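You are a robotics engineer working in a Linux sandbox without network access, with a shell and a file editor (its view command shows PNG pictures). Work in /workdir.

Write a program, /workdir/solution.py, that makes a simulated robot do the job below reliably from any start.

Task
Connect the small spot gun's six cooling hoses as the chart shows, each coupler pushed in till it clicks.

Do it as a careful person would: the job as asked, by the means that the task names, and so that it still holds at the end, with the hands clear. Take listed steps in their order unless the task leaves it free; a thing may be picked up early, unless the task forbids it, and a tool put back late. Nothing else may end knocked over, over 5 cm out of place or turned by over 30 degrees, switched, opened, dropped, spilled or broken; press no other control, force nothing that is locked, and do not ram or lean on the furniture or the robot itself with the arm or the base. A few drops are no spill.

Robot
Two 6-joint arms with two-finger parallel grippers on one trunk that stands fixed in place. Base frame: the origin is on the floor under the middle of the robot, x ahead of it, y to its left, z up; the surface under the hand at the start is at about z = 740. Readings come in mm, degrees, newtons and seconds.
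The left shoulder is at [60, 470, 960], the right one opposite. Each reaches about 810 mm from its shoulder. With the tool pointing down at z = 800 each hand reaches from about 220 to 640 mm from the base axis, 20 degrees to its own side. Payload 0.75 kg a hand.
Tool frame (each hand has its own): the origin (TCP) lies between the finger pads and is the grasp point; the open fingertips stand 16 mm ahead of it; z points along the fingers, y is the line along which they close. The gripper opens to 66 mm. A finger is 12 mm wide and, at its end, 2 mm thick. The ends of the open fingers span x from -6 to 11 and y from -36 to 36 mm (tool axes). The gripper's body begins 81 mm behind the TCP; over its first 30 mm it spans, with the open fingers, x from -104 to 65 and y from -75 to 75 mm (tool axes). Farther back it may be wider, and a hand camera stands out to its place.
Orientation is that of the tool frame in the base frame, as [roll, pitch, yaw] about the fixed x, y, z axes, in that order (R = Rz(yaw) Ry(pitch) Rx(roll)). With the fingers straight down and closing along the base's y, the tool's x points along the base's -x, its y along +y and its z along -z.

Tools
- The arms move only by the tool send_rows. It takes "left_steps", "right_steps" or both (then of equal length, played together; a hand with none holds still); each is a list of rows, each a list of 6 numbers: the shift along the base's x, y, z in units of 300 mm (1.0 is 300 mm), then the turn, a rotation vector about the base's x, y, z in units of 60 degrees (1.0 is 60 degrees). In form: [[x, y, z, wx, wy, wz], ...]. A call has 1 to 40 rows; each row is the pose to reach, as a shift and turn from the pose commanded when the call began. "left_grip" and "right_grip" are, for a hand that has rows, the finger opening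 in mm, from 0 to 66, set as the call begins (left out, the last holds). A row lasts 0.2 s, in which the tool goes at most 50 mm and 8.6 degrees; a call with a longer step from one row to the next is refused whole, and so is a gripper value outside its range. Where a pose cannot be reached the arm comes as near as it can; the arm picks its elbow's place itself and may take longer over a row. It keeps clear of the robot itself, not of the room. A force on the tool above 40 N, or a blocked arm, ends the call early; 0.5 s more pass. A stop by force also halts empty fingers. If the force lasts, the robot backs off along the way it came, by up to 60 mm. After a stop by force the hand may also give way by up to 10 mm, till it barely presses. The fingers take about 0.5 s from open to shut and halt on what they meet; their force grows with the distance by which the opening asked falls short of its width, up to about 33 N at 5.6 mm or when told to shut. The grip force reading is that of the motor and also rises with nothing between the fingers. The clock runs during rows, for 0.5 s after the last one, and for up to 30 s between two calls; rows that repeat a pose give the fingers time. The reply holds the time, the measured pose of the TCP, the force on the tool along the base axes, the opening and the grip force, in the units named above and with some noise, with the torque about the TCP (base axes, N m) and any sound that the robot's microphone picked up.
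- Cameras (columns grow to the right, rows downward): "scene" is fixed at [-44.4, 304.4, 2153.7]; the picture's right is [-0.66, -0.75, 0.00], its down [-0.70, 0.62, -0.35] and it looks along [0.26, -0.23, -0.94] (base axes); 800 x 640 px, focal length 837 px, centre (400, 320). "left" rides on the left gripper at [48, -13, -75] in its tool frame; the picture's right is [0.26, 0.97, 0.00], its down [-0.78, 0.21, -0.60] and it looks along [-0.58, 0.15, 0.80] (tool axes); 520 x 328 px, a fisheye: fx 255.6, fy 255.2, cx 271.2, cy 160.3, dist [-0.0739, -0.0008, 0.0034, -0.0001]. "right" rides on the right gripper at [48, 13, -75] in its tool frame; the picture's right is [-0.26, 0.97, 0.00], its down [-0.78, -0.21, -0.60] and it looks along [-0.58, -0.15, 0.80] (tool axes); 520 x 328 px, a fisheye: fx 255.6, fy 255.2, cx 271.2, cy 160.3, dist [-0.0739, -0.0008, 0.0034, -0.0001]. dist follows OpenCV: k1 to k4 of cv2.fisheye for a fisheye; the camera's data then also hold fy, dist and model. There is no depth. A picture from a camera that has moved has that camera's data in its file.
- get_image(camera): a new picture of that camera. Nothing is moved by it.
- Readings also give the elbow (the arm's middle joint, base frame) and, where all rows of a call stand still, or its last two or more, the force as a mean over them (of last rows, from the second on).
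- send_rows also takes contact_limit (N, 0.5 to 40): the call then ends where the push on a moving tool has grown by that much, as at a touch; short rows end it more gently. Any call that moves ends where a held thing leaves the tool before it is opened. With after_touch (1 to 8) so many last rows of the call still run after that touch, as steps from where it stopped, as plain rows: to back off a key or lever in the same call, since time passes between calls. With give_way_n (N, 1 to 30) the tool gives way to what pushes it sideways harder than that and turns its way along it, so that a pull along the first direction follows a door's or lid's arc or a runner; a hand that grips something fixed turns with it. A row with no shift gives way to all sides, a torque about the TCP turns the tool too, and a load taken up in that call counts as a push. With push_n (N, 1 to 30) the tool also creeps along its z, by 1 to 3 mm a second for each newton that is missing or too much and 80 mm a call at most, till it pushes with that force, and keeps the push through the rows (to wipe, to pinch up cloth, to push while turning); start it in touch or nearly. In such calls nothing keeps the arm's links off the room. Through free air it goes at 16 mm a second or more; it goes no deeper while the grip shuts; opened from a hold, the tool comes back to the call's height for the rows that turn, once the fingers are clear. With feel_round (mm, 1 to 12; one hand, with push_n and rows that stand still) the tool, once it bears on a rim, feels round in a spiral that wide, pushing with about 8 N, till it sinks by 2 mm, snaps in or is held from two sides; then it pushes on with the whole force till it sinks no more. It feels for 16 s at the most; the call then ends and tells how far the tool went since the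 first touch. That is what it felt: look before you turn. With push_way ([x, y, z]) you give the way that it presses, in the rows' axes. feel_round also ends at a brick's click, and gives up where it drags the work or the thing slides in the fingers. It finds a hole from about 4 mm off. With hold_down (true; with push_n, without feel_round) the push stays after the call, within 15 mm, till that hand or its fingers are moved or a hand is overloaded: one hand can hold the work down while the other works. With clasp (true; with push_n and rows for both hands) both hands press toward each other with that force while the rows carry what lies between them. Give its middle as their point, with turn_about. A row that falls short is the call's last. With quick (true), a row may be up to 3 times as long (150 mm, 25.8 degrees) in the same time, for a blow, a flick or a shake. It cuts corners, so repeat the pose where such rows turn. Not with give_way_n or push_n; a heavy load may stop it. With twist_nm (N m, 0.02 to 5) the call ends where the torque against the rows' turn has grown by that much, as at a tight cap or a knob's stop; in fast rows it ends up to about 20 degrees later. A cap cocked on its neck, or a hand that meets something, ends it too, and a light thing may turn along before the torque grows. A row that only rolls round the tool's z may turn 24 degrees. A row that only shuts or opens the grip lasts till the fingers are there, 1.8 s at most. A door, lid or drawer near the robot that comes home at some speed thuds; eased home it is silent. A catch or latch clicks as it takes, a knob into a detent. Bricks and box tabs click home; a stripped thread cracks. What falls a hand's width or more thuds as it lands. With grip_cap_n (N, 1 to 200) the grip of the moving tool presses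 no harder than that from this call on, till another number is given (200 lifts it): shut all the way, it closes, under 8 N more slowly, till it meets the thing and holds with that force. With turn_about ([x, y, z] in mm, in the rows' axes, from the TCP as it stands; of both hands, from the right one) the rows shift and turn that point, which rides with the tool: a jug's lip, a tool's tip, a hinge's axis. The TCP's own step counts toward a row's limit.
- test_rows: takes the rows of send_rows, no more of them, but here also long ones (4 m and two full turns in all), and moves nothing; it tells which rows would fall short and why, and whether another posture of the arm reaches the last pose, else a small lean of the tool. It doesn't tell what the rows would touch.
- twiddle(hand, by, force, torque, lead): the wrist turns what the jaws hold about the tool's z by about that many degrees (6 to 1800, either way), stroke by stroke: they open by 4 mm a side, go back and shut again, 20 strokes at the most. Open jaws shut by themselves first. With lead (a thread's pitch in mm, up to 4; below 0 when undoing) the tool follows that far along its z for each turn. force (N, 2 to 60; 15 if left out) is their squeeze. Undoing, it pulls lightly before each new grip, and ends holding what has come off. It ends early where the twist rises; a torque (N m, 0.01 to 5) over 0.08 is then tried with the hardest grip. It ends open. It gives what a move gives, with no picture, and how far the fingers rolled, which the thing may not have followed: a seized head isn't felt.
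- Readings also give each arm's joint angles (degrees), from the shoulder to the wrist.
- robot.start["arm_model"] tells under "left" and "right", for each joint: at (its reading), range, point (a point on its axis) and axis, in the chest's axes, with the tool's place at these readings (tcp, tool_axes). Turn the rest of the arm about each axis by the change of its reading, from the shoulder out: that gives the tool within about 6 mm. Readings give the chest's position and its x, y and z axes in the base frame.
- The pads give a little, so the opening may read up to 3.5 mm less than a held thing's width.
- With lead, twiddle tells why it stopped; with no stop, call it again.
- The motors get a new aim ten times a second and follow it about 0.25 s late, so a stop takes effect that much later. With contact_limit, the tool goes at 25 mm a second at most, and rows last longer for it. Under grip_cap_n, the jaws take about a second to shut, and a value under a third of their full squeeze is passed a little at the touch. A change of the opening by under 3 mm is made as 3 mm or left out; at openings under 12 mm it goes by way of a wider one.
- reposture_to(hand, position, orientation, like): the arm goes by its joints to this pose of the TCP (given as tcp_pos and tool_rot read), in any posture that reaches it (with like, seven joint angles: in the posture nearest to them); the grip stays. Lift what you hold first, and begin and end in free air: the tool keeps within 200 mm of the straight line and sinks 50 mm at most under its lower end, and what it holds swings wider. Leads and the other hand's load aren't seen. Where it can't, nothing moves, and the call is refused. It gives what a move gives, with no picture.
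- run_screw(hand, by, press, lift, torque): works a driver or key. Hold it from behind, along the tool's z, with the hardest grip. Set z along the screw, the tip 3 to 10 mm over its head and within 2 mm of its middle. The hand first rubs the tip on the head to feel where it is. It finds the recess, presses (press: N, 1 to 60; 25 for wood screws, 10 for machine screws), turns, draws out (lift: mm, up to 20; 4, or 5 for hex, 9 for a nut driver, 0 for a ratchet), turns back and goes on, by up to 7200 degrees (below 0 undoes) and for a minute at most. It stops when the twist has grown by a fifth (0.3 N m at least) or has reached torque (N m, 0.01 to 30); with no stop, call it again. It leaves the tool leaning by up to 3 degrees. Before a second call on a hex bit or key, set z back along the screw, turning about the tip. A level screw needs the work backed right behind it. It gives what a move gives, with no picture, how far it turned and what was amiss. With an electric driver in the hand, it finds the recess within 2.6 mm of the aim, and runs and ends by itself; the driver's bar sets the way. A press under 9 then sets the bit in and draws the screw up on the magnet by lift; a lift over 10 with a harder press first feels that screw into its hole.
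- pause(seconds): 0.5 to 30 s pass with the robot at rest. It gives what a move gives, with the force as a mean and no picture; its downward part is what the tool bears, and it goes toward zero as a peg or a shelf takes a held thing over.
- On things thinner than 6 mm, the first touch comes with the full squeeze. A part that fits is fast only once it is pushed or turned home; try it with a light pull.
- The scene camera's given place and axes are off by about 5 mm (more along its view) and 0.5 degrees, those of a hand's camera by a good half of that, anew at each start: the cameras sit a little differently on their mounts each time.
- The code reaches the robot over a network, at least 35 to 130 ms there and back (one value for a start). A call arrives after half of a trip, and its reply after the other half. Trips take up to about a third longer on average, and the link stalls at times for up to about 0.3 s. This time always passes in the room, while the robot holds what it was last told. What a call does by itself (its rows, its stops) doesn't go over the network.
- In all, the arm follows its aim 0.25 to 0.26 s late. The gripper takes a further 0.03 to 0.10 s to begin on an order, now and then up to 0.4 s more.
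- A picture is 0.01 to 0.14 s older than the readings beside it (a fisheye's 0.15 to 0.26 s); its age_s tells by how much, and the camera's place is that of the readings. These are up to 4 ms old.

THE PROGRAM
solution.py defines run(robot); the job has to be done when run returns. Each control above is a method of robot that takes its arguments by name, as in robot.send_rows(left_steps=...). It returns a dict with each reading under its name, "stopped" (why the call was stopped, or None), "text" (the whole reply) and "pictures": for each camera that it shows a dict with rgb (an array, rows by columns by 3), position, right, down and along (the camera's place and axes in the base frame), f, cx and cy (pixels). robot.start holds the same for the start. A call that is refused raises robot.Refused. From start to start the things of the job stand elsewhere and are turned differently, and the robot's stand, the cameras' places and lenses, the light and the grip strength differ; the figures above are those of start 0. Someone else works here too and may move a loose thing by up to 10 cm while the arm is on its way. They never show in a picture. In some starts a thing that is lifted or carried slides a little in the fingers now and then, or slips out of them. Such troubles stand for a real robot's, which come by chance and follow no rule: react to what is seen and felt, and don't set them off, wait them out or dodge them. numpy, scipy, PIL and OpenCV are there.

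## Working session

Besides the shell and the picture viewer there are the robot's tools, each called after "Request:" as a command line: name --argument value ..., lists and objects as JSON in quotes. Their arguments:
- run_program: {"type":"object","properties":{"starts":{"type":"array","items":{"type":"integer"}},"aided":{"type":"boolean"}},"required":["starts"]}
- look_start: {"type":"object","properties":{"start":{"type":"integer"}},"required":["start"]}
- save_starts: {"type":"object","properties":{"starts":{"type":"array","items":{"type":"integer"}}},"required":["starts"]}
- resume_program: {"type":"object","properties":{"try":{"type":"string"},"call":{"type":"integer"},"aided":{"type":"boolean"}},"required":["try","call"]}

Start 0 reads:
t: 0.0
left_tcp_pos: [300.0, 189.1, 1090.0]
left_tool_rot: [179.5, -0.3, 180.0]
left_ft_force: [0.5, 1.1, 1.0]
left_torque: [-0.06, -0.02, -0.04]
left_width: 65.9
left_finger_force: 0.0
left_joint angles: [49.5, 2.6, 0.0, 81.1, 0.0, 96.9, 49.4]
left_elbow: [108.1, 414.0, 1257.0]
right_tcp_pos: [341.1, -94.1, 1018.5]
right_tool_rot: [-179.3, -0.4, -179.9]
right_ft_force: [0.4, 0.7, -0.5]
right_torque: [0.02, 0.03, 0.0]
right_width: 65.9
right_finger_force: 0.2
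right_joint angles: [53.3, 23.0, 0.0, 65.9, 0.0, 91.9, 53.1]
right_elbow: [162.8, -332.1, 1212.9]
chest position: [-0.0, 0.0, 960.1]
chest axes: [[1.0, -0.0002, 0.0], [0.0002, 1.0, 0.0], [0.0, 0.0, 1.0]]
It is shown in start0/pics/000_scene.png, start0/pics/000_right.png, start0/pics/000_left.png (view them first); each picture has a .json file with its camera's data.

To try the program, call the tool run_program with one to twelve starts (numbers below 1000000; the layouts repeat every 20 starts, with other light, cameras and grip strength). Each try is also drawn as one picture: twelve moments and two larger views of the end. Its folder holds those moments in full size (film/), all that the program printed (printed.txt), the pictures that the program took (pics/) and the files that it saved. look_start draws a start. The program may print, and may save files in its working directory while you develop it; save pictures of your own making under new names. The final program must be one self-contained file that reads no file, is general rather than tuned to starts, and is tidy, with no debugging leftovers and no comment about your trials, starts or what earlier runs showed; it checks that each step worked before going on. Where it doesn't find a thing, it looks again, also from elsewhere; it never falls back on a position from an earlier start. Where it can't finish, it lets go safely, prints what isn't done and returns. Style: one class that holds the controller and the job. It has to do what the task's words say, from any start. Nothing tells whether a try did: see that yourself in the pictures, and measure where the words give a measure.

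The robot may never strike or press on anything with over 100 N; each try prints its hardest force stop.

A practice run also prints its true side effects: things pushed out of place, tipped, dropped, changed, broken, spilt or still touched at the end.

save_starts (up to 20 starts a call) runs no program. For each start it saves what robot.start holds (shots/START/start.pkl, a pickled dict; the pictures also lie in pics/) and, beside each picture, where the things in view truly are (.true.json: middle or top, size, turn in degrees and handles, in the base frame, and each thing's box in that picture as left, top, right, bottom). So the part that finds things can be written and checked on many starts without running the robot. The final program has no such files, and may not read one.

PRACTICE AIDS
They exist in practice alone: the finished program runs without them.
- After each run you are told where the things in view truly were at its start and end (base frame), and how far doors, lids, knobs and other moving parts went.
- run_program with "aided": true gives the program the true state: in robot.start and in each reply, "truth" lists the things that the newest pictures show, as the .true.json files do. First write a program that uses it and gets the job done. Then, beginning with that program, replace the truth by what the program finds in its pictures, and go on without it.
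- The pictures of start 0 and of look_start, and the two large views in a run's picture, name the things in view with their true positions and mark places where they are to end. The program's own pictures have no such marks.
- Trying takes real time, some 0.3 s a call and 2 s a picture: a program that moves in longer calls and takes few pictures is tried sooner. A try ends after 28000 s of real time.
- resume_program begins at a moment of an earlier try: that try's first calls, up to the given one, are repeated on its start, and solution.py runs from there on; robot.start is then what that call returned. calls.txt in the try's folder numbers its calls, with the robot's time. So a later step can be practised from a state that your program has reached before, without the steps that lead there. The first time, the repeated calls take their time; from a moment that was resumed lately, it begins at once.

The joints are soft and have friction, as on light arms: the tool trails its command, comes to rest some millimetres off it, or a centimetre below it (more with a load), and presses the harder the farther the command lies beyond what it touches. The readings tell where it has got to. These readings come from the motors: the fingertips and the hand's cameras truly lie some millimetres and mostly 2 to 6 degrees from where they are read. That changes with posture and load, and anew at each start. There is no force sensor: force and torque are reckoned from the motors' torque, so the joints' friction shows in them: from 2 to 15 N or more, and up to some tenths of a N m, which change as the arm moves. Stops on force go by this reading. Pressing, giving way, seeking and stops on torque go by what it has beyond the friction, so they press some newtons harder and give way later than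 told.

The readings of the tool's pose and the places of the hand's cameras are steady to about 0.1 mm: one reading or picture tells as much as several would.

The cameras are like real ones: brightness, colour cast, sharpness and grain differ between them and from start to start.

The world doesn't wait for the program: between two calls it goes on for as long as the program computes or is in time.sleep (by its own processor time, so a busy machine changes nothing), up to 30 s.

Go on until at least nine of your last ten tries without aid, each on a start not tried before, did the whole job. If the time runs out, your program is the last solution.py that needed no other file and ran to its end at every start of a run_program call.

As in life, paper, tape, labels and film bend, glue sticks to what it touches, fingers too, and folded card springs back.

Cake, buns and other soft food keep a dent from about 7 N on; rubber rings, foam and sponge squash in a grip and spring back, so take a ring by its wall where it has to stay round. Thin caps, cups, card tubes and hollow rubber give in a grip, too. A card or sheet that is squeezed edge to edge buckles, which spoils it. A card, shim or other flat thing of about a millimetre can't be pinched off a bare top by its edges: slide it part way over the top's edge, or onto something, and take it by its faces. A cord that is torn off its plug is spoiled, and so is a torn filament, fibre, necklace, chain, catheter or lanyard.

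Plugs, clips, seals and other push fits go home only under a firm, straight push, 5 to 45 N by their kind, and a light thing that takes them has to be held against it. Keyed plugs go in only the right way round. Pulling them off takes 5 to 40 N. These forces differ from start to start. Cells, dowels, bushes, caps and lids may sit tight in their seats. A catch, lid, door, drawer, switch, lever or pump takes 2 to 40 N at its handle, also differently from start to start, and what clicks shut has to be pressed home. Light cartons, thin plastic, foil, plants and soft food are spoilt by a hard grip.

```bash
cd /workdir; ls -laR . | head -50; for f in start0/pics/*.json; do echo $f; cat $f; echo; done; nproc; free -g; python3 -V; python3 -c "import cv2, scipy, numpy; print(cv2.__version__, scipy.__version__, numpy.__version__)"
```

```text
.:
total 16
drwxr-xr-x  4 agent agent 4096 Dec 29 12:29 .
drwxr-xr-x 22 root  root  4096 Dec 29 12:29 ..
drwxr-xr-x  2 agent agent 4096 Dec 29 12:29 pics
drwxr-xr-x  3 agent agent 4096 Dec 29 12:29 start0

./pics:
total 8
drwxr-xr-x 2 agent agent 4096 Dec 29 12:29 .
drwxr-xr-x 4 agent agent 4096 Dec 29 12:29 ..

./start0:
total 12
drwxr-xr-x 3 agent agent 4096 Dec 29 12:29 .
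drwxr-xr-x 4 agent agent 4096 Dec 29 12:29 ..
drwxr-xr-x 2 agent agent 4096 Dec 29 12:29 pics

./start0/pics:
total 1328
drwxr-xr-x 2 agent agent   4096 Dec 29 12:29 .
drwxr-xr-x 3 agent agent   4096 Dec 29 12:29 ..
-rw-r--r-- 1 agent agent    271 Jan  1  1970 000_left.json
-rw-r--r-- 1 agent agent 293512 Jan  1  1970 000_left.png
-rw-r--r-- 1 agent agent    274 Jan  1  1970 000_right.json
-rw-r--r-- 1 agent agent 251623 Jan  1  1970 000_right.png
-rw-r--r-- 1 agent agent    196 Jan  1  1970 000_scene.json
-rw-r--r-- 1 agent agent 788668 Jan  1  1970 000_scene.png
start0/pics/000_left.json
{"position": [252.1, 175.3, 1164.0], "right": [-0.255, 0.9669, 0.0084], "down": [0.7792, 0.2003, 0.594], "along": [0.5727, 0.158, -0.8044], "f": 255.6, "cx": 271.2, "cy": 160.3, "fy": 255.2, "dist": [-0.0739, -0.0008, 0.0034, -0.0001], "model": "fisheye", "age_s": 0.226}
start0/pics/000_right.json
{"position": [291.9, -81.1, 1093.5], "right": [0.2556, 0.9666, -0.014], "down": [0.7801, -0.1976, 0.5935], "along": [0.571, -0.1627, -0.8046], "f": 255.6, "cx": 271.2, "cy": 160.3, "fy": 255.2, "dist": [-0.0739, -0.0008, 0.0034, -0.0001], "model": "fisheye", "age_s": 0.168}
start0/pics/000_scene.json
{"position": [-44.4, 304.4, 2153.7], "right": [-0.6601, -0.7512, 0.0], "down": [-0.7041, 0.6186, -0.3488], "along": [0.262, -0.2302, -0.9372], "f": 836.8, "cx": 400.0, "cy": 320.0, "age_s": 0.026}
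2
               total        used        free      shared  buff/cache   available
Mem:               3           0           3           0           0           3
Swap:              0           0           0
Python 3.13.15
4.12.0 1.16.1 2.3.5
```

View /workdir/start0/pics/000_scene.png

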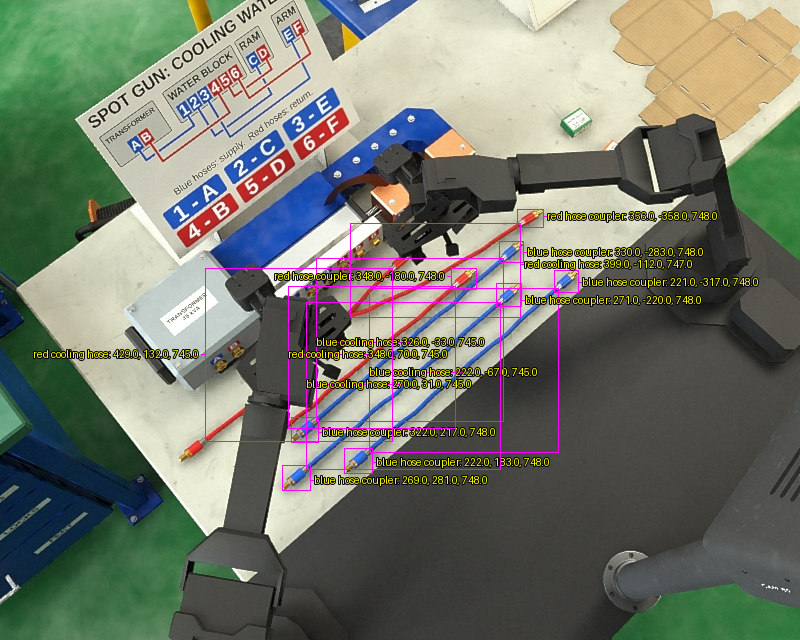

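View /workdir/start0/pics/000_right.png

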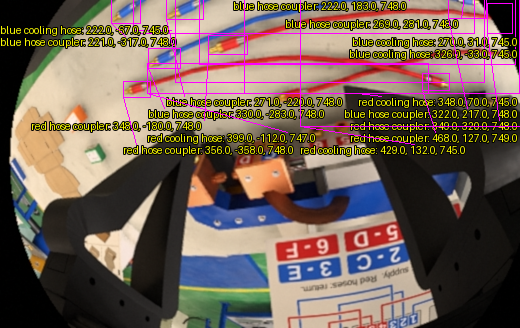

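View /workdir/start0/pics/000_left.png

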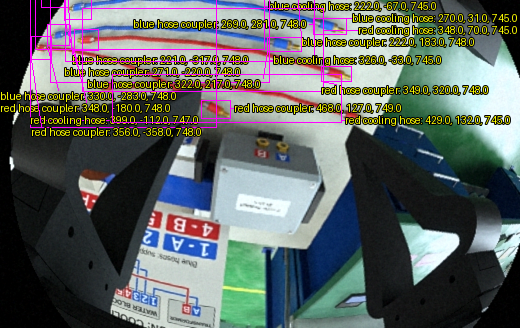

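Request:
save_starts --starts '[0,1,2,3,4,5,6,7,8,9,10,11,12,13,14,15,16,17,18,19]'

```text
shots/0: start.pkl, pics/000_scene.true.json, pics/000_right.true.json, pics/000_left.true.json
shots/1: start.pkl, pics/000_scene.true.json, pics/000_right.true.json, pics/000_left.true.json
shots/2: start.pkl, pics/000_scene.true.json, pics/000_right.true.json, pics/000_left.true.json
shots/3: start.pkl, pics/000_scene.true.json, pics/000_right.true.json, pics/000_left.true.json
shots/4: start.pkl, pics/000_scene.true.json, pics/000_right.true.json, pics/000_left.true.json
shots/5: start.pkl, pics/000_scene.true.json, pics/000_right.true.json, pics/000_left.true.json
shots/6: start.pkl, pics/000_scene.true.json, pics/000_right.true.json, pics/000_left.true.json
shots/7: start.pkl, pics/000_scene.true.json, pics/000_right.true.json, pics/000_left.true.json
shots/8: start.pkl, pics/000_scene.true.json, pics/000_right.true.json, pics/000_left.true.json
shots/9: start.pkl, pics/000_scene.true.json, pics/000_right.true.json, pics/000_left.true.json
shots/10: start.pkl, pics/000_scene.true.json, pics/000_right.true.json, pics/000_left.true.json
shots/11: start.pkl, pics/000_scene.true.json, pics/000_right.true.json, pics/000_left.true.json
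shots/12: start.pkl, pics/000_scene.true.json, pics/000_right.true.json, pics/000_left.true.json
shots/13: start.pkl, pics/000_scene.true.json, pics/000_right.true.json, pics/000_left.true.json
shots/14: start.pkl, pics/000_scene.true.json, pics/000_right.true.json, pics/000_left.true.json
shots/15: start.pkl, pics/000_scene.true.json, pics/000_right.true.json, pics/000_left.true.json
shots/16: start.pkl, pics/000_scene.true.json, pics/000_right.true.json, pics/000_left.true.json
shots/17: start.pkl, pics/000_scene.true.json, pics/000_right.true.json, pics/000_left.true.json
shots/18: start.pkl, pics/000_scene.true.json, pics/000_right.true.json, pics/000_left.true.json
shots/19: start.pkl, pics/000_scene.true.json, pics/000_right.true.json, pics/000_left.true.json
```

```bash
cd /workdir; ls shots/0 shots/0/pics; cat shots/0/pics/000_scene.true.json; echo; python3 -c "
import pickle
d=pickle.load(open('shots/0/start.pkl','rb'))
for k,v in d.items():
    if k=='pictures':
        for c,p in v.items(): print(c,{a:(b if a!='rgb' else b.shape) for a,b in p.items()})
    else: print(k,':',v)
"
```

```text
shots/0:
pics
start.pkl

shots/0/pics:
000_left.json
000_left.png
000_left.true.json
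000_right.json
000_right.png
000_right.true.json
000_scene.json
000_scene.png
000_scene.true.json
{"time_s": 0.0, "things": [{"name": "blue cooling hose", "centre": [222.0, -67.0, 745.0], "corners": [[221.0, -292.0, 748.0], [222.0, 158.0, 748.0], [222.0, 158.0, 748.0], [221.0, -292.0, 748.0]], "top_z": 748.0, "box": [369, 288, 558, 452]}, {"name": "blue hose coupler", "centre": [222.0, 183.0, 748.0], "size": [17.0, 17.0, 54.0], "yaw": 0.0, "tilt": 90, "foot_top_z": [740.0, 757.0], "box": [344, 448, 372, 473]}, {"name": "blue hose coupler", "centre": [221.0, -317.0, 748.0], "size": [17.0, 17.0, 54.0], "yaw": 0.0, "tilt": 90, "foot_top_z": [740.0, 757.0], "box": [554, 270, 578, 292]}, {"name": "blue cooling hose", "centre": [270.0, 31.0, 745.0], "corners": [[271.0, -195.0, 748.0], [269.0, 256.0, 748.0], [269.0, 256.0, 748.0], [271.0, -195.0, 748.0]], "top_z": 748.0, "box": [306, 302, 500, 469]}, {"name": "blue hose coupler", "centre": [269.0, 281.0, 748.0], "size": [17.0, 17.0, 54.0], "yaw": 0.0, "tilt": 90, "foot_top_z": [740.0, 757.0], "box": [282, 465, 310, 490]}, {"name": "blue hose coupler", "centre": [271.0, -220.0, 748.0], "size": [17.0, 17.0, 54.0], "yaw": 0.0, "tilt": 90, "foot_top_z": [740.0, 757.0], "box": [496, 283, 521, 306]}, {"name": "blue cooling hose", "centre": [326.0, -33.0, 745.0], "corners": [[329.0, -258.0, 748.0], [323.0, 192.0, 748.0], [323.0, 192.0, 748.0], [329.0, -258.0, 748.0]], "top_z": 748.0, "box": [316, 258, 503, 421]}, {"name": "blue hose coupler", "centre": [322.0, 217.0, 748.0], "size": [17.0, 17.0, 54.0], "yaw": 1.0, "tilt": 90, "foot_top_z": [740.0, 757.0], "box": [291, 417, 318, 442]}, {"name": "blue hose coupler", "centre": [330.0, -283.0, 748.0], "size": [17.0, 17.0, 54.0], "yaw": 1.0, "tilt": 90, "foot_top_z": [740.0, 757.0], "box":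 [499, 241, 523, 262]}, {"name": "red cooling hose", "centre": [348.0, 70.0, 745.0], "corners": [[348.0, -155.0, 748.0], [349.0, 295.0, 748.0], [349.0, 295.0, 748.0], [348.0, -155.0, 748.0]], "top_z": 748.0, "box": [288, 286, 455, 428]}, {"name": "red hose coupler", "centre": [349.0, 320.0, 748.0], "size": [17.0, 17.0, 54.0], "yaw": 0.0, "tilt": 90, "foot_top_z": [740.0, 757.0]}, {"name": "red hose coupler", "centre": [348.0, -180.0, 748.0], "size": [17.0, 17.0, 54.0], "yaw": 0.0, "tilt": 90, "foot_top_z": [740.0, 757.0], "box": [451, 268, 476, 289]}, {"name": "red cooling hose", "centre": [399.0, -112.0, 747.0], "corners": [[459.0, 104.0, 751.0], [459.0, 104.0, 751.0], [360.0, -333.0, 748.0], [360.0, -333.0, 748.0]], "top_z": 752.0, "box": [350, 223, 520, 317]}, {"name": "red hose coupler", "centre": [468.0, 127.0, 749.0], "size": [17.0, 17.0, 54.0], "yaw": -110.0, "tilt": 86, "foot_top_z": [739.0, 759.0]}, {"name": "red hose coupler", "centre": [356.0, -358.0, 748.0], "size": [17.0, 17.0, 54.0], "yaw": -7.0, "tilt": 90, "foot_top_z": [740.0, 757.0], "box": [517, 209, 543, 227]}, {"name": "red cooling hose", "centre": [429.0, 132.0, 745.0], "corners": [[450.0, -92.0, 748.0], [421.0, 356.0, 748.0], [421.0, 356.0, 748.0], [450.0, -92.0, 748.0]], "top_z": 748.0, "box": [205, 268, 392, 441]}]}
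stopped : None
text : t: 0.0
left_tcp_pos: [300.0, 189.1, 1090.0]
left_tool_rot: [179.5, -0.3, 180.0]
left_ft_force: [0.5, 1.1, 1.0]
left_torque: [-0.06, -0.02, -0.04]
left_width: 65.9
left_finger_force: 0.0
left_joint angles: [49.5, 2.6, 0.0, 81.1, 0.0, 96.9, 49.4]
left_elbow: [108.1, 414.0, 1257.0]
right_tcp_pos: [341.1, -94.1, 1018.5]
right_tool_rot: [-179.3, -0.4, -179.9]
right_ft_force: [0.4, 0.7, -0.5]
right_torque: [0.02, 0.03, 0.0]
right_width: 65.9
right_finger_force: 0.2
right_joint angles: [53.3, 23.0, 0.0, 65.9, 0.0, 91.9, 53.1]
right_elbow: [162.8, -332.1, 1212.9]
chest position: [-0.0, 0.0, 960.1]
chest axes: [[1.0, -0.0002, 0.0], [0.0002, 1.0, 0.0], [0.0, 0.0, 1.0]]
t : 0.0
left_tcp_pos : [300.0, 189.1, 1090.0]
left_tool_rot : [179.5, -0.3, 180.0]
left_ft_force : [0.5, 1.1, 1.0]
left_torque : [-0.06, -0.02, -0.04]
left_width : 65.9
left_finger_force : 0.0
left_joint angles : [49.5, 2.6, 0.0, 81.1, 0.0, 96.9, 49.4]
left_elbow : [108.1, 414.0, 1257.0]
right_tcp_pos : [341.1, -94.1, 1018.5]
right_tool_rot : [-179.3, -0.4, -179.9]
right_ft_force : [0.4, 0.7, -0.5]
right_torque : [0.02, 0.03, 0.0]
right_width : 65.9
right_finger_force : 0.2
right_joint angles : [53.3, 23.0, 0.0, 65.9, 0.0, 91.9, 53.1]
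right_elbow : [162.8, -332.1, 1212.9]
chest position : [-0.0, 0.0, 960.1]
chest axes : [[1.0, -0.0002, 0.0], [0.0002, 1.0, 0.0], [0.0, 0.0, 1.0]]
scene {'position': array([ -44.4,  304.4, 2153.7]), 'right': array([-0.6601, -0.7512,  0.    ]), 'down': array([-0.7041,  0.6186, -0.3488]), 'along': array([ 0.262 , -0.2302, -0.9372]), 'f': 836.8, 'cx': 400.0, 'cy': 320.0, 'age_s': 0.026, 'rgb': (640, 800, 3)}
right {'position': array([ 291.9,  -81.1, 1093.5]), 'right': array([ 0.2556,  0.9666, -0.014 ]), 'down': array([ 0.7801, -0.1976,  0.5935]), 'along': array([ 0.571 , -0.1627, -0.8046]), 'f': 255.6, 'cx': 271.2, 'cy': 160.3, 'fy': 255.2, 'dist': array([-0.0739, -0.0008,  0.0034, -0.0001]), 'model': 'fisheye', 'age_s': 0.168, 'rgb': (328, 520, 3)}
left {'position': array([ 252.1,  175.3, 1164. ]), 'right': array([-0.255 ,  0.9669,  0.0084]), 'down': array([0.7792, 0.2003, 0.594 ]), 'along': array([ 0.5727,  0.158 , -0.8044]), 'f': 255.6, 'cx': 271.2, 'cy': 160.3, 'fy': 255.2, 'dist': array([-0.0739, -0.0008,  0.0034, -0.0001]), 'model': 'fisheye', 'age_s': 0.226, 'rgb': (328, 520, 3)}
arm_model : {'left': {'at': [49.49, 2.65, 0.0, 81.09, -0.01, 96.87, 49.43], 'range': [[-175.0, 175.0], [-104.0, 70.0], [0.0, 0.0], [2.0, 178.0], [-175.0, 175.0], [-105.0, 126.0], [-175.0, 175.0]], 'point': [[60.0, 470.0, -48.0], [60.0, 470.0, 0.0], [60.0, 470.0, 0.0], [107.6, 414.2, 296.9], [236.8, 263.1, 318.8], [301.3, 187.5, 329.7], [300.6, 188.4, 225.0]], 'axis': [[0.0, 0.0, -1.0], [0.7603, 0.6496, 0.0], [0.0, 0.0, 0.0], [0.7603, 0.6496, 0.0], [-0.6457, 0.7558, -0.1092], [0.7603, 0.6496, 0.0003], [0.0066, -0.0081, 0.9999]], 'slides': [False, False, False, False, False, False, False], 'tcp': [300.1, 189.1, 130.0], 'tool_axes': [[-1.0, 0.0003, 0.0058], [0.0003, 1.0, 0.0081], [-0.0058, 0.0081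, -1.0]]}, 'right': {'at': [53.26, 23.02, 0.0, 65.92, -0.05, 91.88, 53.14], 'range': [[-175.0, 175.0], [-104.0, 70.0], [0.0, 0.0], [2.0, 178.0], [-175.0, 175.0], [-105.0, 126.0], [-175.0, 175.0]], 'point': [[60.0, -470.0, -48.1], [60.0, -470.0, 0.0], [60.0, -470.0, 0.0], [163.0, -332.1, 252.8], [282.6, -171.9, 256.6], [342.4, -91.7, 258.4], [341.6, -93.0, 153.7]], 'axis': [[0.0, 0.0, 1.0], [-0.8013, 0.5983, 0.0], [0.0, 0.0, 0.0], [-0.8013, 0.5983, 0.0], [0.5981, 0.8012, 0.0186], [-0.8013, 0.5983, -0.0008], [-0.0078, -0.0118, -0.9999]], 'slides': [False, False, False, False, False, False, False], 'tcp': [340.9, -94.1, 58.7], 'tool_axes': [[-1.0, -0.0011, 0.007], [-0.0012, 0.9999, -0.0118], [-0.007, -0.0118, -0.9999]]}}
```

View /workdir/shots/0/pics/000_scene.png

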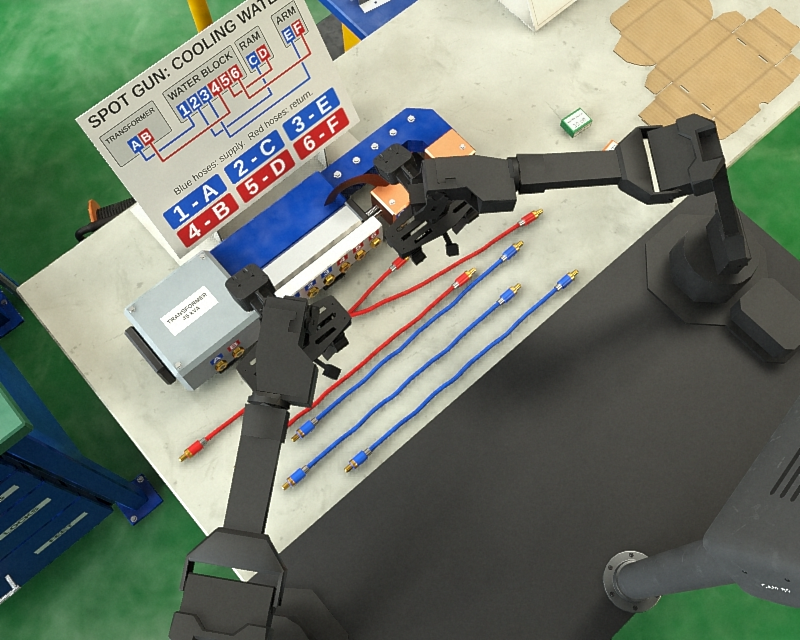

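```bash
cd /workdir; mkdir -p v; python3 -c "
import cv2, numpy as np
for g in range(5):
    ims=[cv2.imread(f'shots/{g*4+i}/pics/000_scene.png') for i in range(4)]
    for i,im in enumerate(ims): cv2.putText(im,str(g*4+i),(10,40),0,1.3,(0,255,255),3)
    print([im.shape for im in ims])
    cv2.imwrite(f'v/m{g}.png',np.vstack([np.hstack(ims[:2]),np.hstack(ims[2:])]))
"
python3 -c "
import pickle, numpy as np
np.set_printoptions(precision=2,suppress=True)
for s in range(20):
    d=pickle.load(open(f'shots/{s}/start.pkl','rb'))
    p=d['pictures']['scene']
    print(s,p['position'],p['right'],p['along'],p['f'],d['left_tcp_pos'],d['right_tcp_pos'],d['chest position'],d['arm_model']['left']['point'][0],d['arm_model']['right']['point'][0], d['pictures']['left']['f'],d['pictures']['left']['cx'])
"
```

```text
[(640, 800, 3), (640, 800, 3), (640, 800, 3), (640, 800, 3)]
[(640, 800, 3), (640, 800, 3), (640, 800, 3), (640, 800, 3)]
[(640, 800, 3), (640, 800, 3), (640, 800, 3), (640, 800, 3)]
[(640, 800, 3), (640, 800, 3), (640, 800, 3), (640, 800, 3)]
[(640, 800, 3), (640, 800, 3), (640, 800, 3), (640, 800, 3)]
0 [ -44.4  304.4 2153.7] [-0.66 -0.75  0.  ] [ 0.26 -0.23 -0.94] 836.8 [300.0, 189.1, 1090.0] [341.1, -94.1, 1018.5] [-0.0, 0.0, 960.1] [60.0, 470.0, -48.0] [60.0, -470.0, -48.1] 255.6 271.2
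1 [  95.8  228.3 1856.2] [-0.78 -0.62  0.  ] [ 0.18 -0.23 -0.96] 596.8 [360.0, 213.1, 1020.1] [341.9, -91.0, 1018.8] [0.1, -0.0, 959.9] [60.0, 470.0, -48.0] [60.0, -470.0, -48.1] 255.6 271.2
2 [ -59.4  332.  2157.4] [-0.71 -0.7   0.  ] [ 0.26 -0.27 -0.93] 832.7 [263.3, 122.4, 1083.3] [331.1, -125.6, 1019.8] [-0.0, 0.1, 960.1] [60.0, 470.0, -48.0] [60.0, -470.0, -48.1] 255.6 271.2
3 [ 118.3 -130.5 1862. ] [ 0.56 -0.83  0.  ] [ 0.23  0.16 -0.96] 673.4 [352.1, 226.1, 1047.1] [281.4, -69.9, 1090.6] [-0.0, -0.2, 959.9] [60.0, 470.0, -48.0] [60.0, -470.0, -48.1] 255.6 271.2
4 [  81.9    4.9 2238.4] [-0.09 -1.    0.  ] [ 0.18 -0.02 -0.98] 865.3 [345.5, 236.2, 1041.1] [331.1, -124.7, 1019.5] [-0.0, -0.1, 959.9] [60.0, 470.0, -48.0] [60.0, -470.0, -48.1] 255.6 271.2
5 [ 285.5 -320.6 1848.7] [ 0.97 -0.26  0.  ] [ 0.08  0.31 -0.95] 713.8 [278.3, 220.0, 1137.0] [281.4, -70.1, 1076.7] [0.1, -0.0, 960.2] [60.0, 470.0, -48.0] [60.0, -470.0, -48.1] 255.6 271.2
6 [ 241.3  -68.4 1892.2] [ 0.83 -0.56  0.  ] [ 0.06  0.08 -0.99] 579.6 [412.1, 293.3, 1048.3] [272.3, -100.8, 1094.6] [-0.1, 0.0, 960.0] [60.0, 470.0, -48.0] [60.0, -470.0, -48.1] 255.6 271.2
7 [ 254.9 -128.1 1881.6] [ 0.9  -0.45  0.  ] [ 0.06  0.12 -0.99] 607.9 [363.8, 206.5, 1049.3] [284.2, -58.1, 1055.5] [0.3, 0.1, 960.0] [60.0, 470.0, -48.0] [60.0, -470.0, -48.1] 255.6 271.2
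8 [  43.7  179.5 2183.2] [-0.34 -0.94  0.  ] [ 0.24 -0.09 -0.97] 812.8 [333.1, 252.4, 1051.3] [347.5, -65.6, 1017.7] [0.0, -0.1, 960.0] [60.0, 470.0, -48.0] [60.0, -470.0, -48.1] 255.6 271.2
9 [ 187.9  -42.3 1874.1] [-0.01 -1.    0.  ] [ 0.16 -0.   -0.99] 626.9 [322.9, 145.7, 1019.5] [337.2, -107.1, 1019.5] [0.0, -0.0, 960.1] [60.0, 470.0, -48.0] [60.0, -470.0, -48.1] 255.6 271.2
10 [ 129.2   55.4 1852.8] [-0.05 -1.    0.  ] [ 0.22 -0.01 -0.98] 642.3 [349.8, 366.2, 1043.3] [287.7, -38.0, 1069.4] [-0.1, -0.0, 959.9] [60.0, 470.0, -48.0] [60.0, -470.0, -48.1] 255.6 271.2
11 [ 260.5 -247.2 1855. ] [ 0.84 -0.54  0.  ] [ 0.14  0.22 -0.97] 660.0 [273.9, 94.9, 1083.2] [273.6, -95.9, 1084.9] [0.1, -0.0, 959.9] [60.0, 470.0, -48.0] [60.0, -470.0, -48.1] 255.6 271.2
12 [ -13.8  161.5 2172.7] [-0.47 -0.88  0.  ] [ 0.23 -0.12 -0.97] 800.4 [284.3, 211.0, 1141.8] [340.5, -96.5, 1019.1] [-0.1, -0.0, 959.9] [60.0, 470.0, -48.1] [60.0, -470.0, -48.0] 255.6 271.2
13 [-121.6   98.3 2141.9] [-0.11 -0.99  0.  ] [ 0.39 -0.04 -0.92] 879.2 [305.3, 180.3, 1082.7] [333.4, -118.7, 1019.3] [0.1, 0.0, 960.1] [60.0, 470.0, -48.0] [60.0, -470.0, -48.1] 255.6 271.2
14 [ -30.4  -55.5 1831.3] [ 0.21 -0.98  0.  ] [ 0.37  0.08 -0.93] 682.4 [322.5, 145.5, 1059.5] [265.4, -117.5, 1088.2] [0.1, -0.1, 960.0] [60.0, 470.0, -48.0] [60.0, -470.0, -48.1] 255.6 271.2
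15 [   4.6  266.5 2166.3] [-0.67 -0.74  0.  ] [ 0.23 -0.21 -0.95] 806.2 [317.4, 157.7, 1050.3] [336.2, -111.0, 1019.0] [0.2, 0.2, 960.1] [60.0, 470.0, -48.0] [60.0, -470.0, -48.1] 255.6 271.2
16 [  53.6 -182.4 2174.8] [ 0.43 -0.9   0.  ] [ 0.23  0.11 -0.97] 848.2 [307.0, 177.0, 1087.9] [266.3, -114.5, 1066.0] [0.1, 0.2, 960.0] [60.0, 470.0, -48.0] [60.0, -470.0, -48.1] 255.6 271.2
17 [ 174.9   47.9 1863. ] [-0.55 -0.83  0.  ] [ 0.11 -0.07 -0.99] 527.0 [320.9, 150.3, 1020.5] [323.2, -144.4, 1019.3] [-0.1, -0.1, 960.0] [60.0, 470.0, -48.1] [60.0, -470.0, -48.0] 255.6 271.2
18 [ 244.8  139.7 1889.2] [-0.95 -0.3   0.  ] [ 0.05 -0.15 -0.99] 607.2 [316.3, 159.7, 1054.8] [338.3, -104.1, 1019.5] [0.1, -0.1, 960.1] [60.0, 470.0, -48.0] [60.0, -470.0, -48.1] 255.6 271.2
19 [ 292.4 -252.  1818.3] [ 0.92 -0.4   0.  ] [ 0.11  0.26 -0.96] 672.0 [287.4, 207.2, 1137.9] [335.7, -111.8, 1052.5] [0.0, -0.0, 960.1] [60.0, 470.0, -48.0] [60.0, -470.0, -48.1] 255.6 271.2
```

View /workdir/v/m0.png

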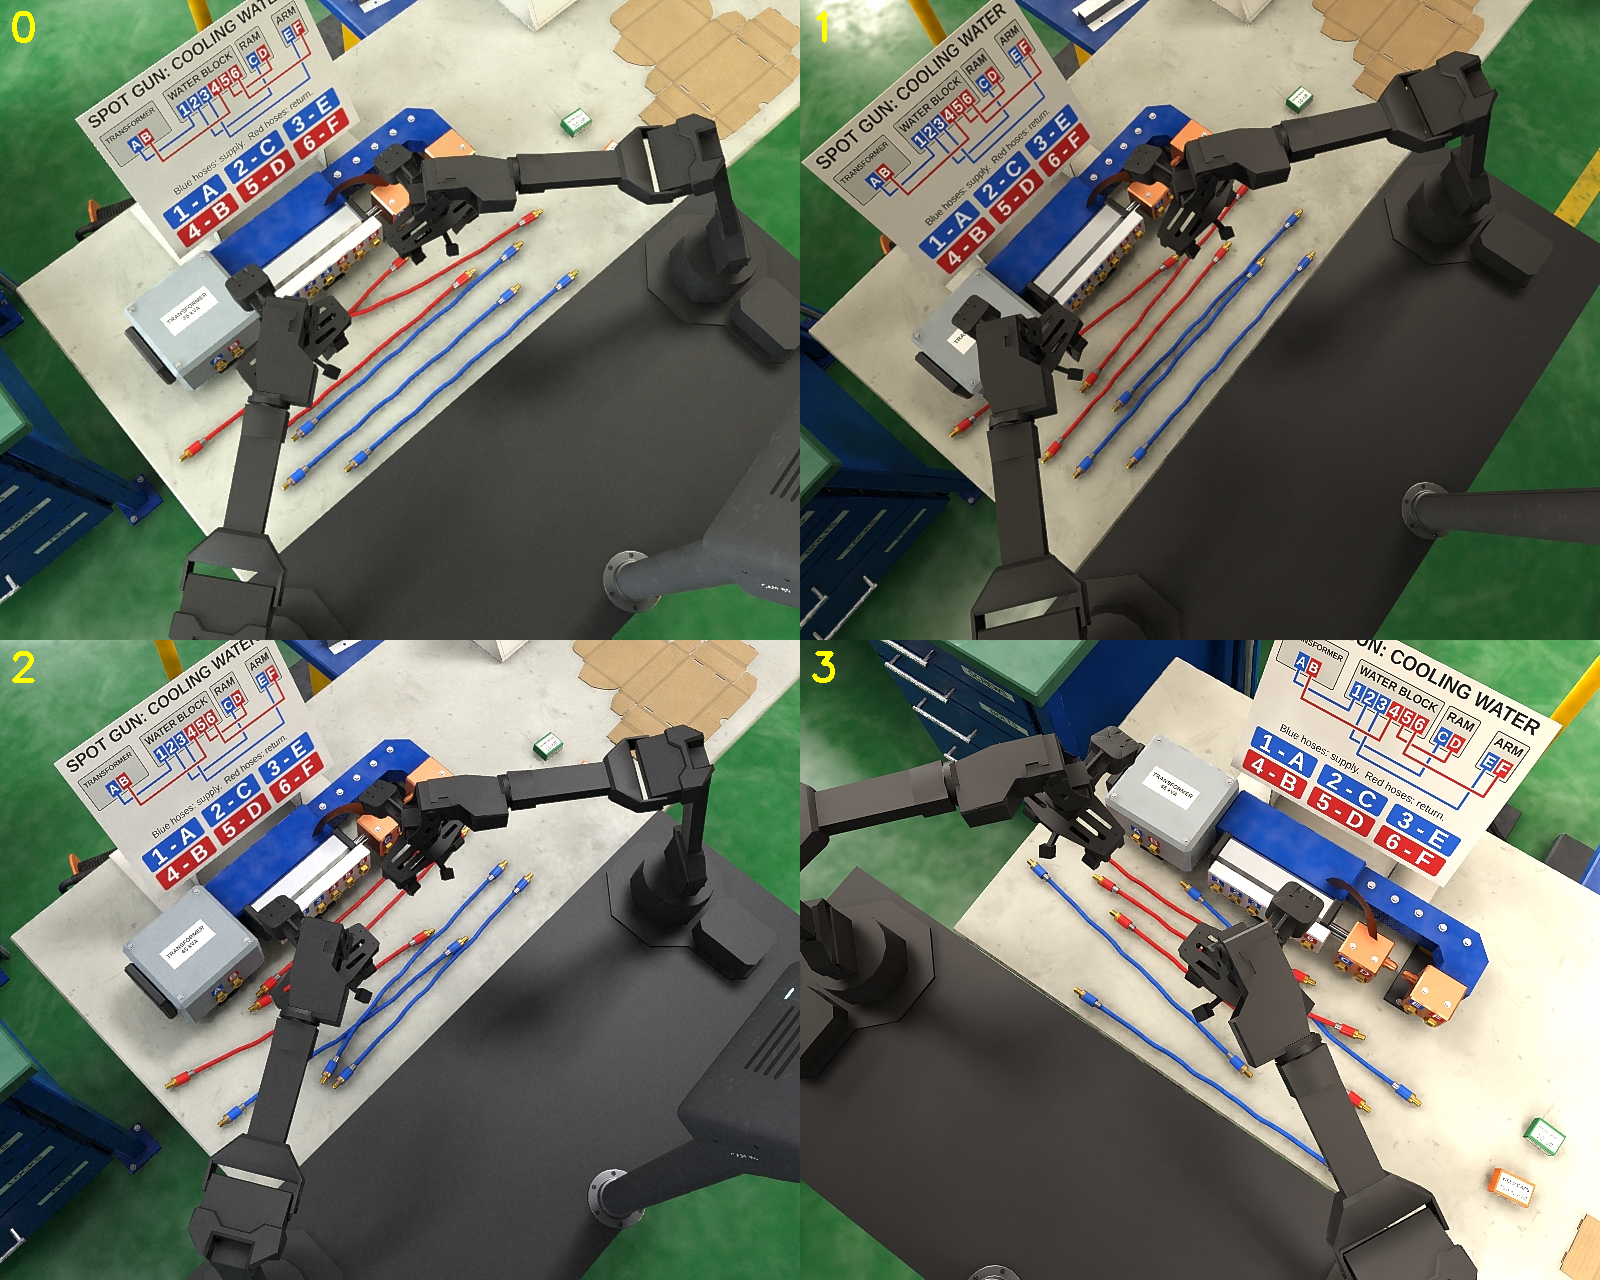

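```bash
cd /workdir; cat > geo.py <<'E'
import numpy as np, cv2
def project(cam,P):
    P=np.asarray(P,float)
    d=P-np.asarray(cam['position'])
    x=d@np.asarray(cam['right']);y=d@np.asarray(cam['down']);z=d@np.asarray(cam['along'])
    if cam.get('model')=='fisheye':
        r=np.hypot(x,y);th=np.arctan2(r,z);k=cam['dist']
        td=th*(1+k[0]*th**2+k[1]*th**4+k[2]*th**6+k[3]*th**8)
        s=td/np.maximum(r,1e-9)
        return np.stack([cam['f']*x*s+cam['cx'],cam['fy']*y*s+cam['cy']],-1)
    return np.stack([cam['f']*x/z+cam['cx'],cam['f']*y/z+cam['cy']],-1)
def ortho(cam,rgb,z,x0=130,x1=900,y0=-520,y1=520,s=1.0):
    xs=np.arange(x1,x0,-1/s);ys=np.arange(y1,y0,-1/s)
    Y,X=np.meshgrid(ys,xs)
    uv=project(cam,np.stack([X,Y,np.full_like(X,z)],-1)).astype(np.float32)
    return cv2.remap(rgb,uv[...,0],uv[...,1],cv2.INTER_CUBIC)
E
python3 -c "
import pickle, numpy as np, cv2
from geo import *
ims=[]
for s in range(20):
    d=pickle.load(open(f'shots/{s}/start.pkl','rb'))
    p=d['pictures']['scene']
    im=ortho(p,p['rgb'][...,::-1].copy(),748,s=0.48)
    cv2.putText(im,str(s),(10,40),0,1.3,(0,255,255),3)
    ims.append(im)
cv2.imwrite('v/o.png',np.vstack([np.hstack(ims[i*4:i*4+4]) for i in range(5)]))
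"
python3 -c "
import json
for s in range(20):
    seen={}
    for c in ['scene','left','right']:
        for t in json.load(open(f'shots/{s}/pics/000_{c}.true.json'))['things']:
            seen[(t['name'],tuple(t['centre']))]=t
    print(s,[(k[0][0],)+tuple(int(v) for v in k[1])+(int(t['yaw']),t['tilt']) for k,t in seen.items() if 'coupler' in k[0]], set(k[0] for k in seen if 'hose' not in k[0]))
"
```

```text
0 [('b', 222, 183, 748, 0, 90), ('b', 221, -317, 748, 0, 90), ('b', 269, 281, 748, 0, 90), ('b', 271, -220, 748, 0, 90), ('b', 322, 217, 748, 1, 90), ('b', 330, -283, 748, 1, 90), ('r', 349, 320, 748, 0, 90), ('r', 348, -180, 748, 0, 90), ('r', 468, 127, 749, -110, 86), ('r', 356, -358, 748, -7, 90)] set()
1 [('b', 229, 230, 748, -2, 90), ('b', 213, -270, 748, -2, 90), ('b', 293, 303, 748, -1, 90), ('b', 282, -197, 748, -1, 90), ('b', 316, 168, 748, -3, 90), ('b', 288, -331, 748, -3, 90), ('r', 356, 318, 748, 0, 90), ('r', 356, -182, 748, 0, 90), ('r', 388, 180, 748, 3, 90), ('r', 408, -319, 748, 3, 90)] set()
2 [('b', 249, 149, 748, 3, 90), ('b', 275, -351, 748, 3, 90), ('b', 336, 329, 748, -7, 90), ('b', 278, -167, 748, -7, 90), ('b', 275, 159, 749, -74, 87), ('b', 328, -337, 748, 5, 90), ('r', 446, 351, 748, -17, 90), ('r', 335, -136, 748, -12, 90), ('r', 467, 128, 748, 1, 90), ('r', 450, 157, 748, -12, 90)] set()
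3 [('b', 219, 173, 748, 0, 90), ('b', 216, -327, 748, 0, 90), ('b', 359, 387, 748, -10, 90), ('b', 268, -104, 748, -10, 90), ('b', 479, 133, 748, 170, 90), ('b', 381, -355, 748, -5, 90), ('r', 454, 390, 748, -2, 90), ('r', 453, -109, 748, 14, 90), ('r', 366, 206, 748, -4, 90), ('r', 326, -293, 748, -4, 90)] set()
4 [('b', 213, 216, 748, 6, 90), ('b', 263, -282, 748, 6, 90), ('b', 232, 360, 748, 5, 90), ('b', 277, -139, 748, 5, 90), ('b', 302, 84, 748, 8, 90), ('b', 404, -405, 748, 7, 90), ('r', 431, 171, 748, -11, 90), ('r', 301, -310, 749, 168, 90), ('r', 314, 278, 748, 7, 90), ('r', 400, -214, 749, -75, 88)] set()
5 [('b', 389, 205, 749, 154, 86), ('b', 296, -273, 748, 0, 90), ('b', 272, 420, 748, 1, 90), ('b', 323, -77, 748, 3, 90), ('b', 357, 237, 748, 6, 90), ('b', 347, -263, 748, 1, 90), ('r', 420, 434, 748, -2, 90), ('r', 392, -65, 748, -3, 90), ('r', 486, 140, 748, 15, 90), ('r', 427, -355, 748, -12, 90)] set()
6 [('b', 207, 224, 748, 12, 90), ('b', 219, -274, 748, -1, 90), ('b', 246, 358, 748, 7, 90), ('b', 255, -142, 748, 2, 90), ('b', 455, 172, 748, -12, 90), ('b', 321, -309, 748, -10, 90), ('r', 292, 294, 748, 4, 90), ('r', 331, -204, 748, -179, 90), ('r', 314, 183, 748, 21, 90), ('r', 389, -309, 748, 2, 90)] set()
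7 [('b', 244, 146, 748, 0, 90), ('b', 245, -354, 748, 0, 90), ('b', 277, 358, 748, -1, 90), ('b', 268, -142, 748, -1, 90), ('b', 311, 100, 748, -1, 90), ('b', 292, -400, 748, -1, 90), ('r', 475, 263, 748, 0, 90), ('r', 458, -237, 748, -2, 90), ('r', 487, 120, 748, 5, 90), ('r', 522, -378, 749, -84, 88)] set()
8 [('b', 278, 228, 748, 0, 90), ('b', 281, -272, 748, 0, 90), ('b', 311, 400, 748, 2, 90), ('b', 331, -99, 748, 2, 90), ('b', 491, 234, 750, 173, 82), ('b', 451, -263, 748, -3, 90), ('r', 390, 455, 748, -1, 90), ('r', 488, -33, 749, -163, 86), ('r', 521, 375, 748, -3, 90), ('r', 423, -115, 748, -9, 90)] set()
9 [('b', 217, 105, 748, 8, 90), ('b', 286, -390, 748, 8, 90), ('b', 234, 306, 748, 4, 90), ('b', 271, -193, 748, 4, 90), ('b', 468, 78, 748, -4, 90), ('b', 394, -408, 748, 144, 90), ('r', 272, 317, 748, 7, 90), ('r', 328, -180, 748, 7, 90), ('r', 365, 100, 748, 14, 90), ('r', 460, -390, 749, -75, 88)] set()
10 [('b', 246, 243, 748, 1, 90), ('b', 254, -257, 748, 1, 90), ('b', 305, 388, 748, -8, 90), ('b', 266, -110, 748, -6, 90), ('b', 478, 186, 749, 160, 85), ('b', 393, -294, 748, 8, 90), ('r', 366, 458, 748, -1, 90), ('r', 405, -38, 748, 18, 90), ('r', 453, 224, 748, 17, 90), ('r', 500, -274, 748, 10, 90)] set()
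11 [('b', 276, 159, 748, 2, 90), ('b', 295, -340, 748, 2, 90), ('b', 307, 247, 748, 1, 90), ('b', 311, -253, 748, 1, 90), ('b', 358, 194, 748, 0, 90), ('b', 361, -307, 748, 0, 90), ('r', 418, 269, 748, -4, 90), ('r', 376, -229, 748, -4, 90), ('r', 525, 111, 748, -12, 90), ('r', 418, -376, 748, -16, 90)] set()
12 [('b', 213, 158, 748, 0, 90), ('b', 214, -342, 748, 0, 90), ('b', 260, 333, 748, 3, 90), ('b', 284, -167, 748, 3, 90), ('b', 306, 135, 748, 6, 90), ('b', 359, -362, 748, 6, 90), ('r', 378, 433, 748, 13, 90), ('r', 441, -61, 748, -2, 90), ('r', 433, 264, 748, 7, 90), ('r', 405, -234, 748, 0, 90)] set()
13 [('b', 272, 344, 748, -5, 90), ('b', 302, -151, 749, -75, 86), ('b', 307, 242, 748, 1, 90), ('b', 266, -253, 748, -5, 90), ('b', 348, 225, 748, 3, 90), ('b', 370, -275, 748, 3, 90), ('r', 465, 442, 748, 8, 90), ('r', 526, -54, 748, -177, 90), ('r', 488, 151, 749, -1, 86), ('r', 435, -317, 748, 140, 90)] set()
14 [('b', 217, 171, 749, -71, 86), ('b', 246, -319, 748, -12, 90), ('b', 236, 272, 748, -3, 90), ('b', 210, -225, 748, -1, 90), ('b', 293, 197, 748, 9, 90), ('b', 302, -303, 748, 3, 90), ('r', 422, 370, 748, 4, 90), ('r', 430, -130, 748, 1, 90), ('r', 377, 245, 748, 6, 90), ('r', 361, -255, 748, -1, 90)] set()
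15 [('b', 212, 151, 748, 3, 90), ('b', 235, -348, 748, 3, 90), ('b', 278, 285, 748, -3, 90), ('b', 256, -215, 748, -3, 90), ('b', 310, 189, 748, 3, 90), ('b', 338, -310, 748, 3, 90), ('r', 381, 386, 748, -4, 90), ('r', 340, -112, 748, -4, 90), ('r', 450, 115, 748, 2, 90), ('r', 466, -385, 748, -178, 90)] set()
16 [('b', 277, 110, 748, -5, 90), ('b', 248, -389, 748, 3, 90), ('b', 261, 192, 748, 176, 90), ('b', 222, -306, 749, -5, 90), ('b', 304, 256, 748, -1, 90), ('b', 292, -244, 748, -1, 90), ('r', 346, 323, 748, 0, 90), ('r', 339, -177, 748, 0, 90), ('r', 367, 145, 748, 15, 90), ('r', 460, -346, 748, 8, 90)] set()
17 [('b', 221, 260, 748, 2, 90), ('b', 236, -240, 748, 2, 90), ('b', 260, 323, 748, 1, 90), ('b', 270, -177, 748, 1, 90), ('b', 314, 179, 748, -2, 90), ('b', 296, -321, 748, -2, 90), ('r', 438, 373, 748, 3, 90), ('r', 482, -125, 748, 5, 90), ('r', 451, 89, 748, 65, 90), ('r', 427, -411, 748, -2, 90)] set()
18 [('b', 216, 211, 748, 0, 90), ('b', 217, -289, 748, 0, 90), ('b', 295, 308, 748, -4, 90), ('b', 264, -191, 748, -4, 90), ('b', 318, 155, 748, -2, 90), ('b', 304, -345, 748, -1, 90), ('r', 461, 385, 748, -7, 90), ('r', 354, -102, 748, -6, 90), ('r', 455, 153, 748, 8, 90), ('r', 459, -347, 748, 2, 90)] set()
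19 [('b', 266, 280, 748, 1, 90), ('b', 272, -220, 748, 1, 90), ('b', 354, 347, 748, 0, 90), ('b', 330, -152, 748, 0, 90), ('b', 350, 110, 748, 3, 90), ('b', 435, -382, 748, 19, 90), ('r', 391, 293, 748, -2, 90), ('r', 378, -206, 748, 4, 90), ('r', 431, 261, 748, 4, 90), ('r', 445, -238, 748, 5, 90)] set()
```

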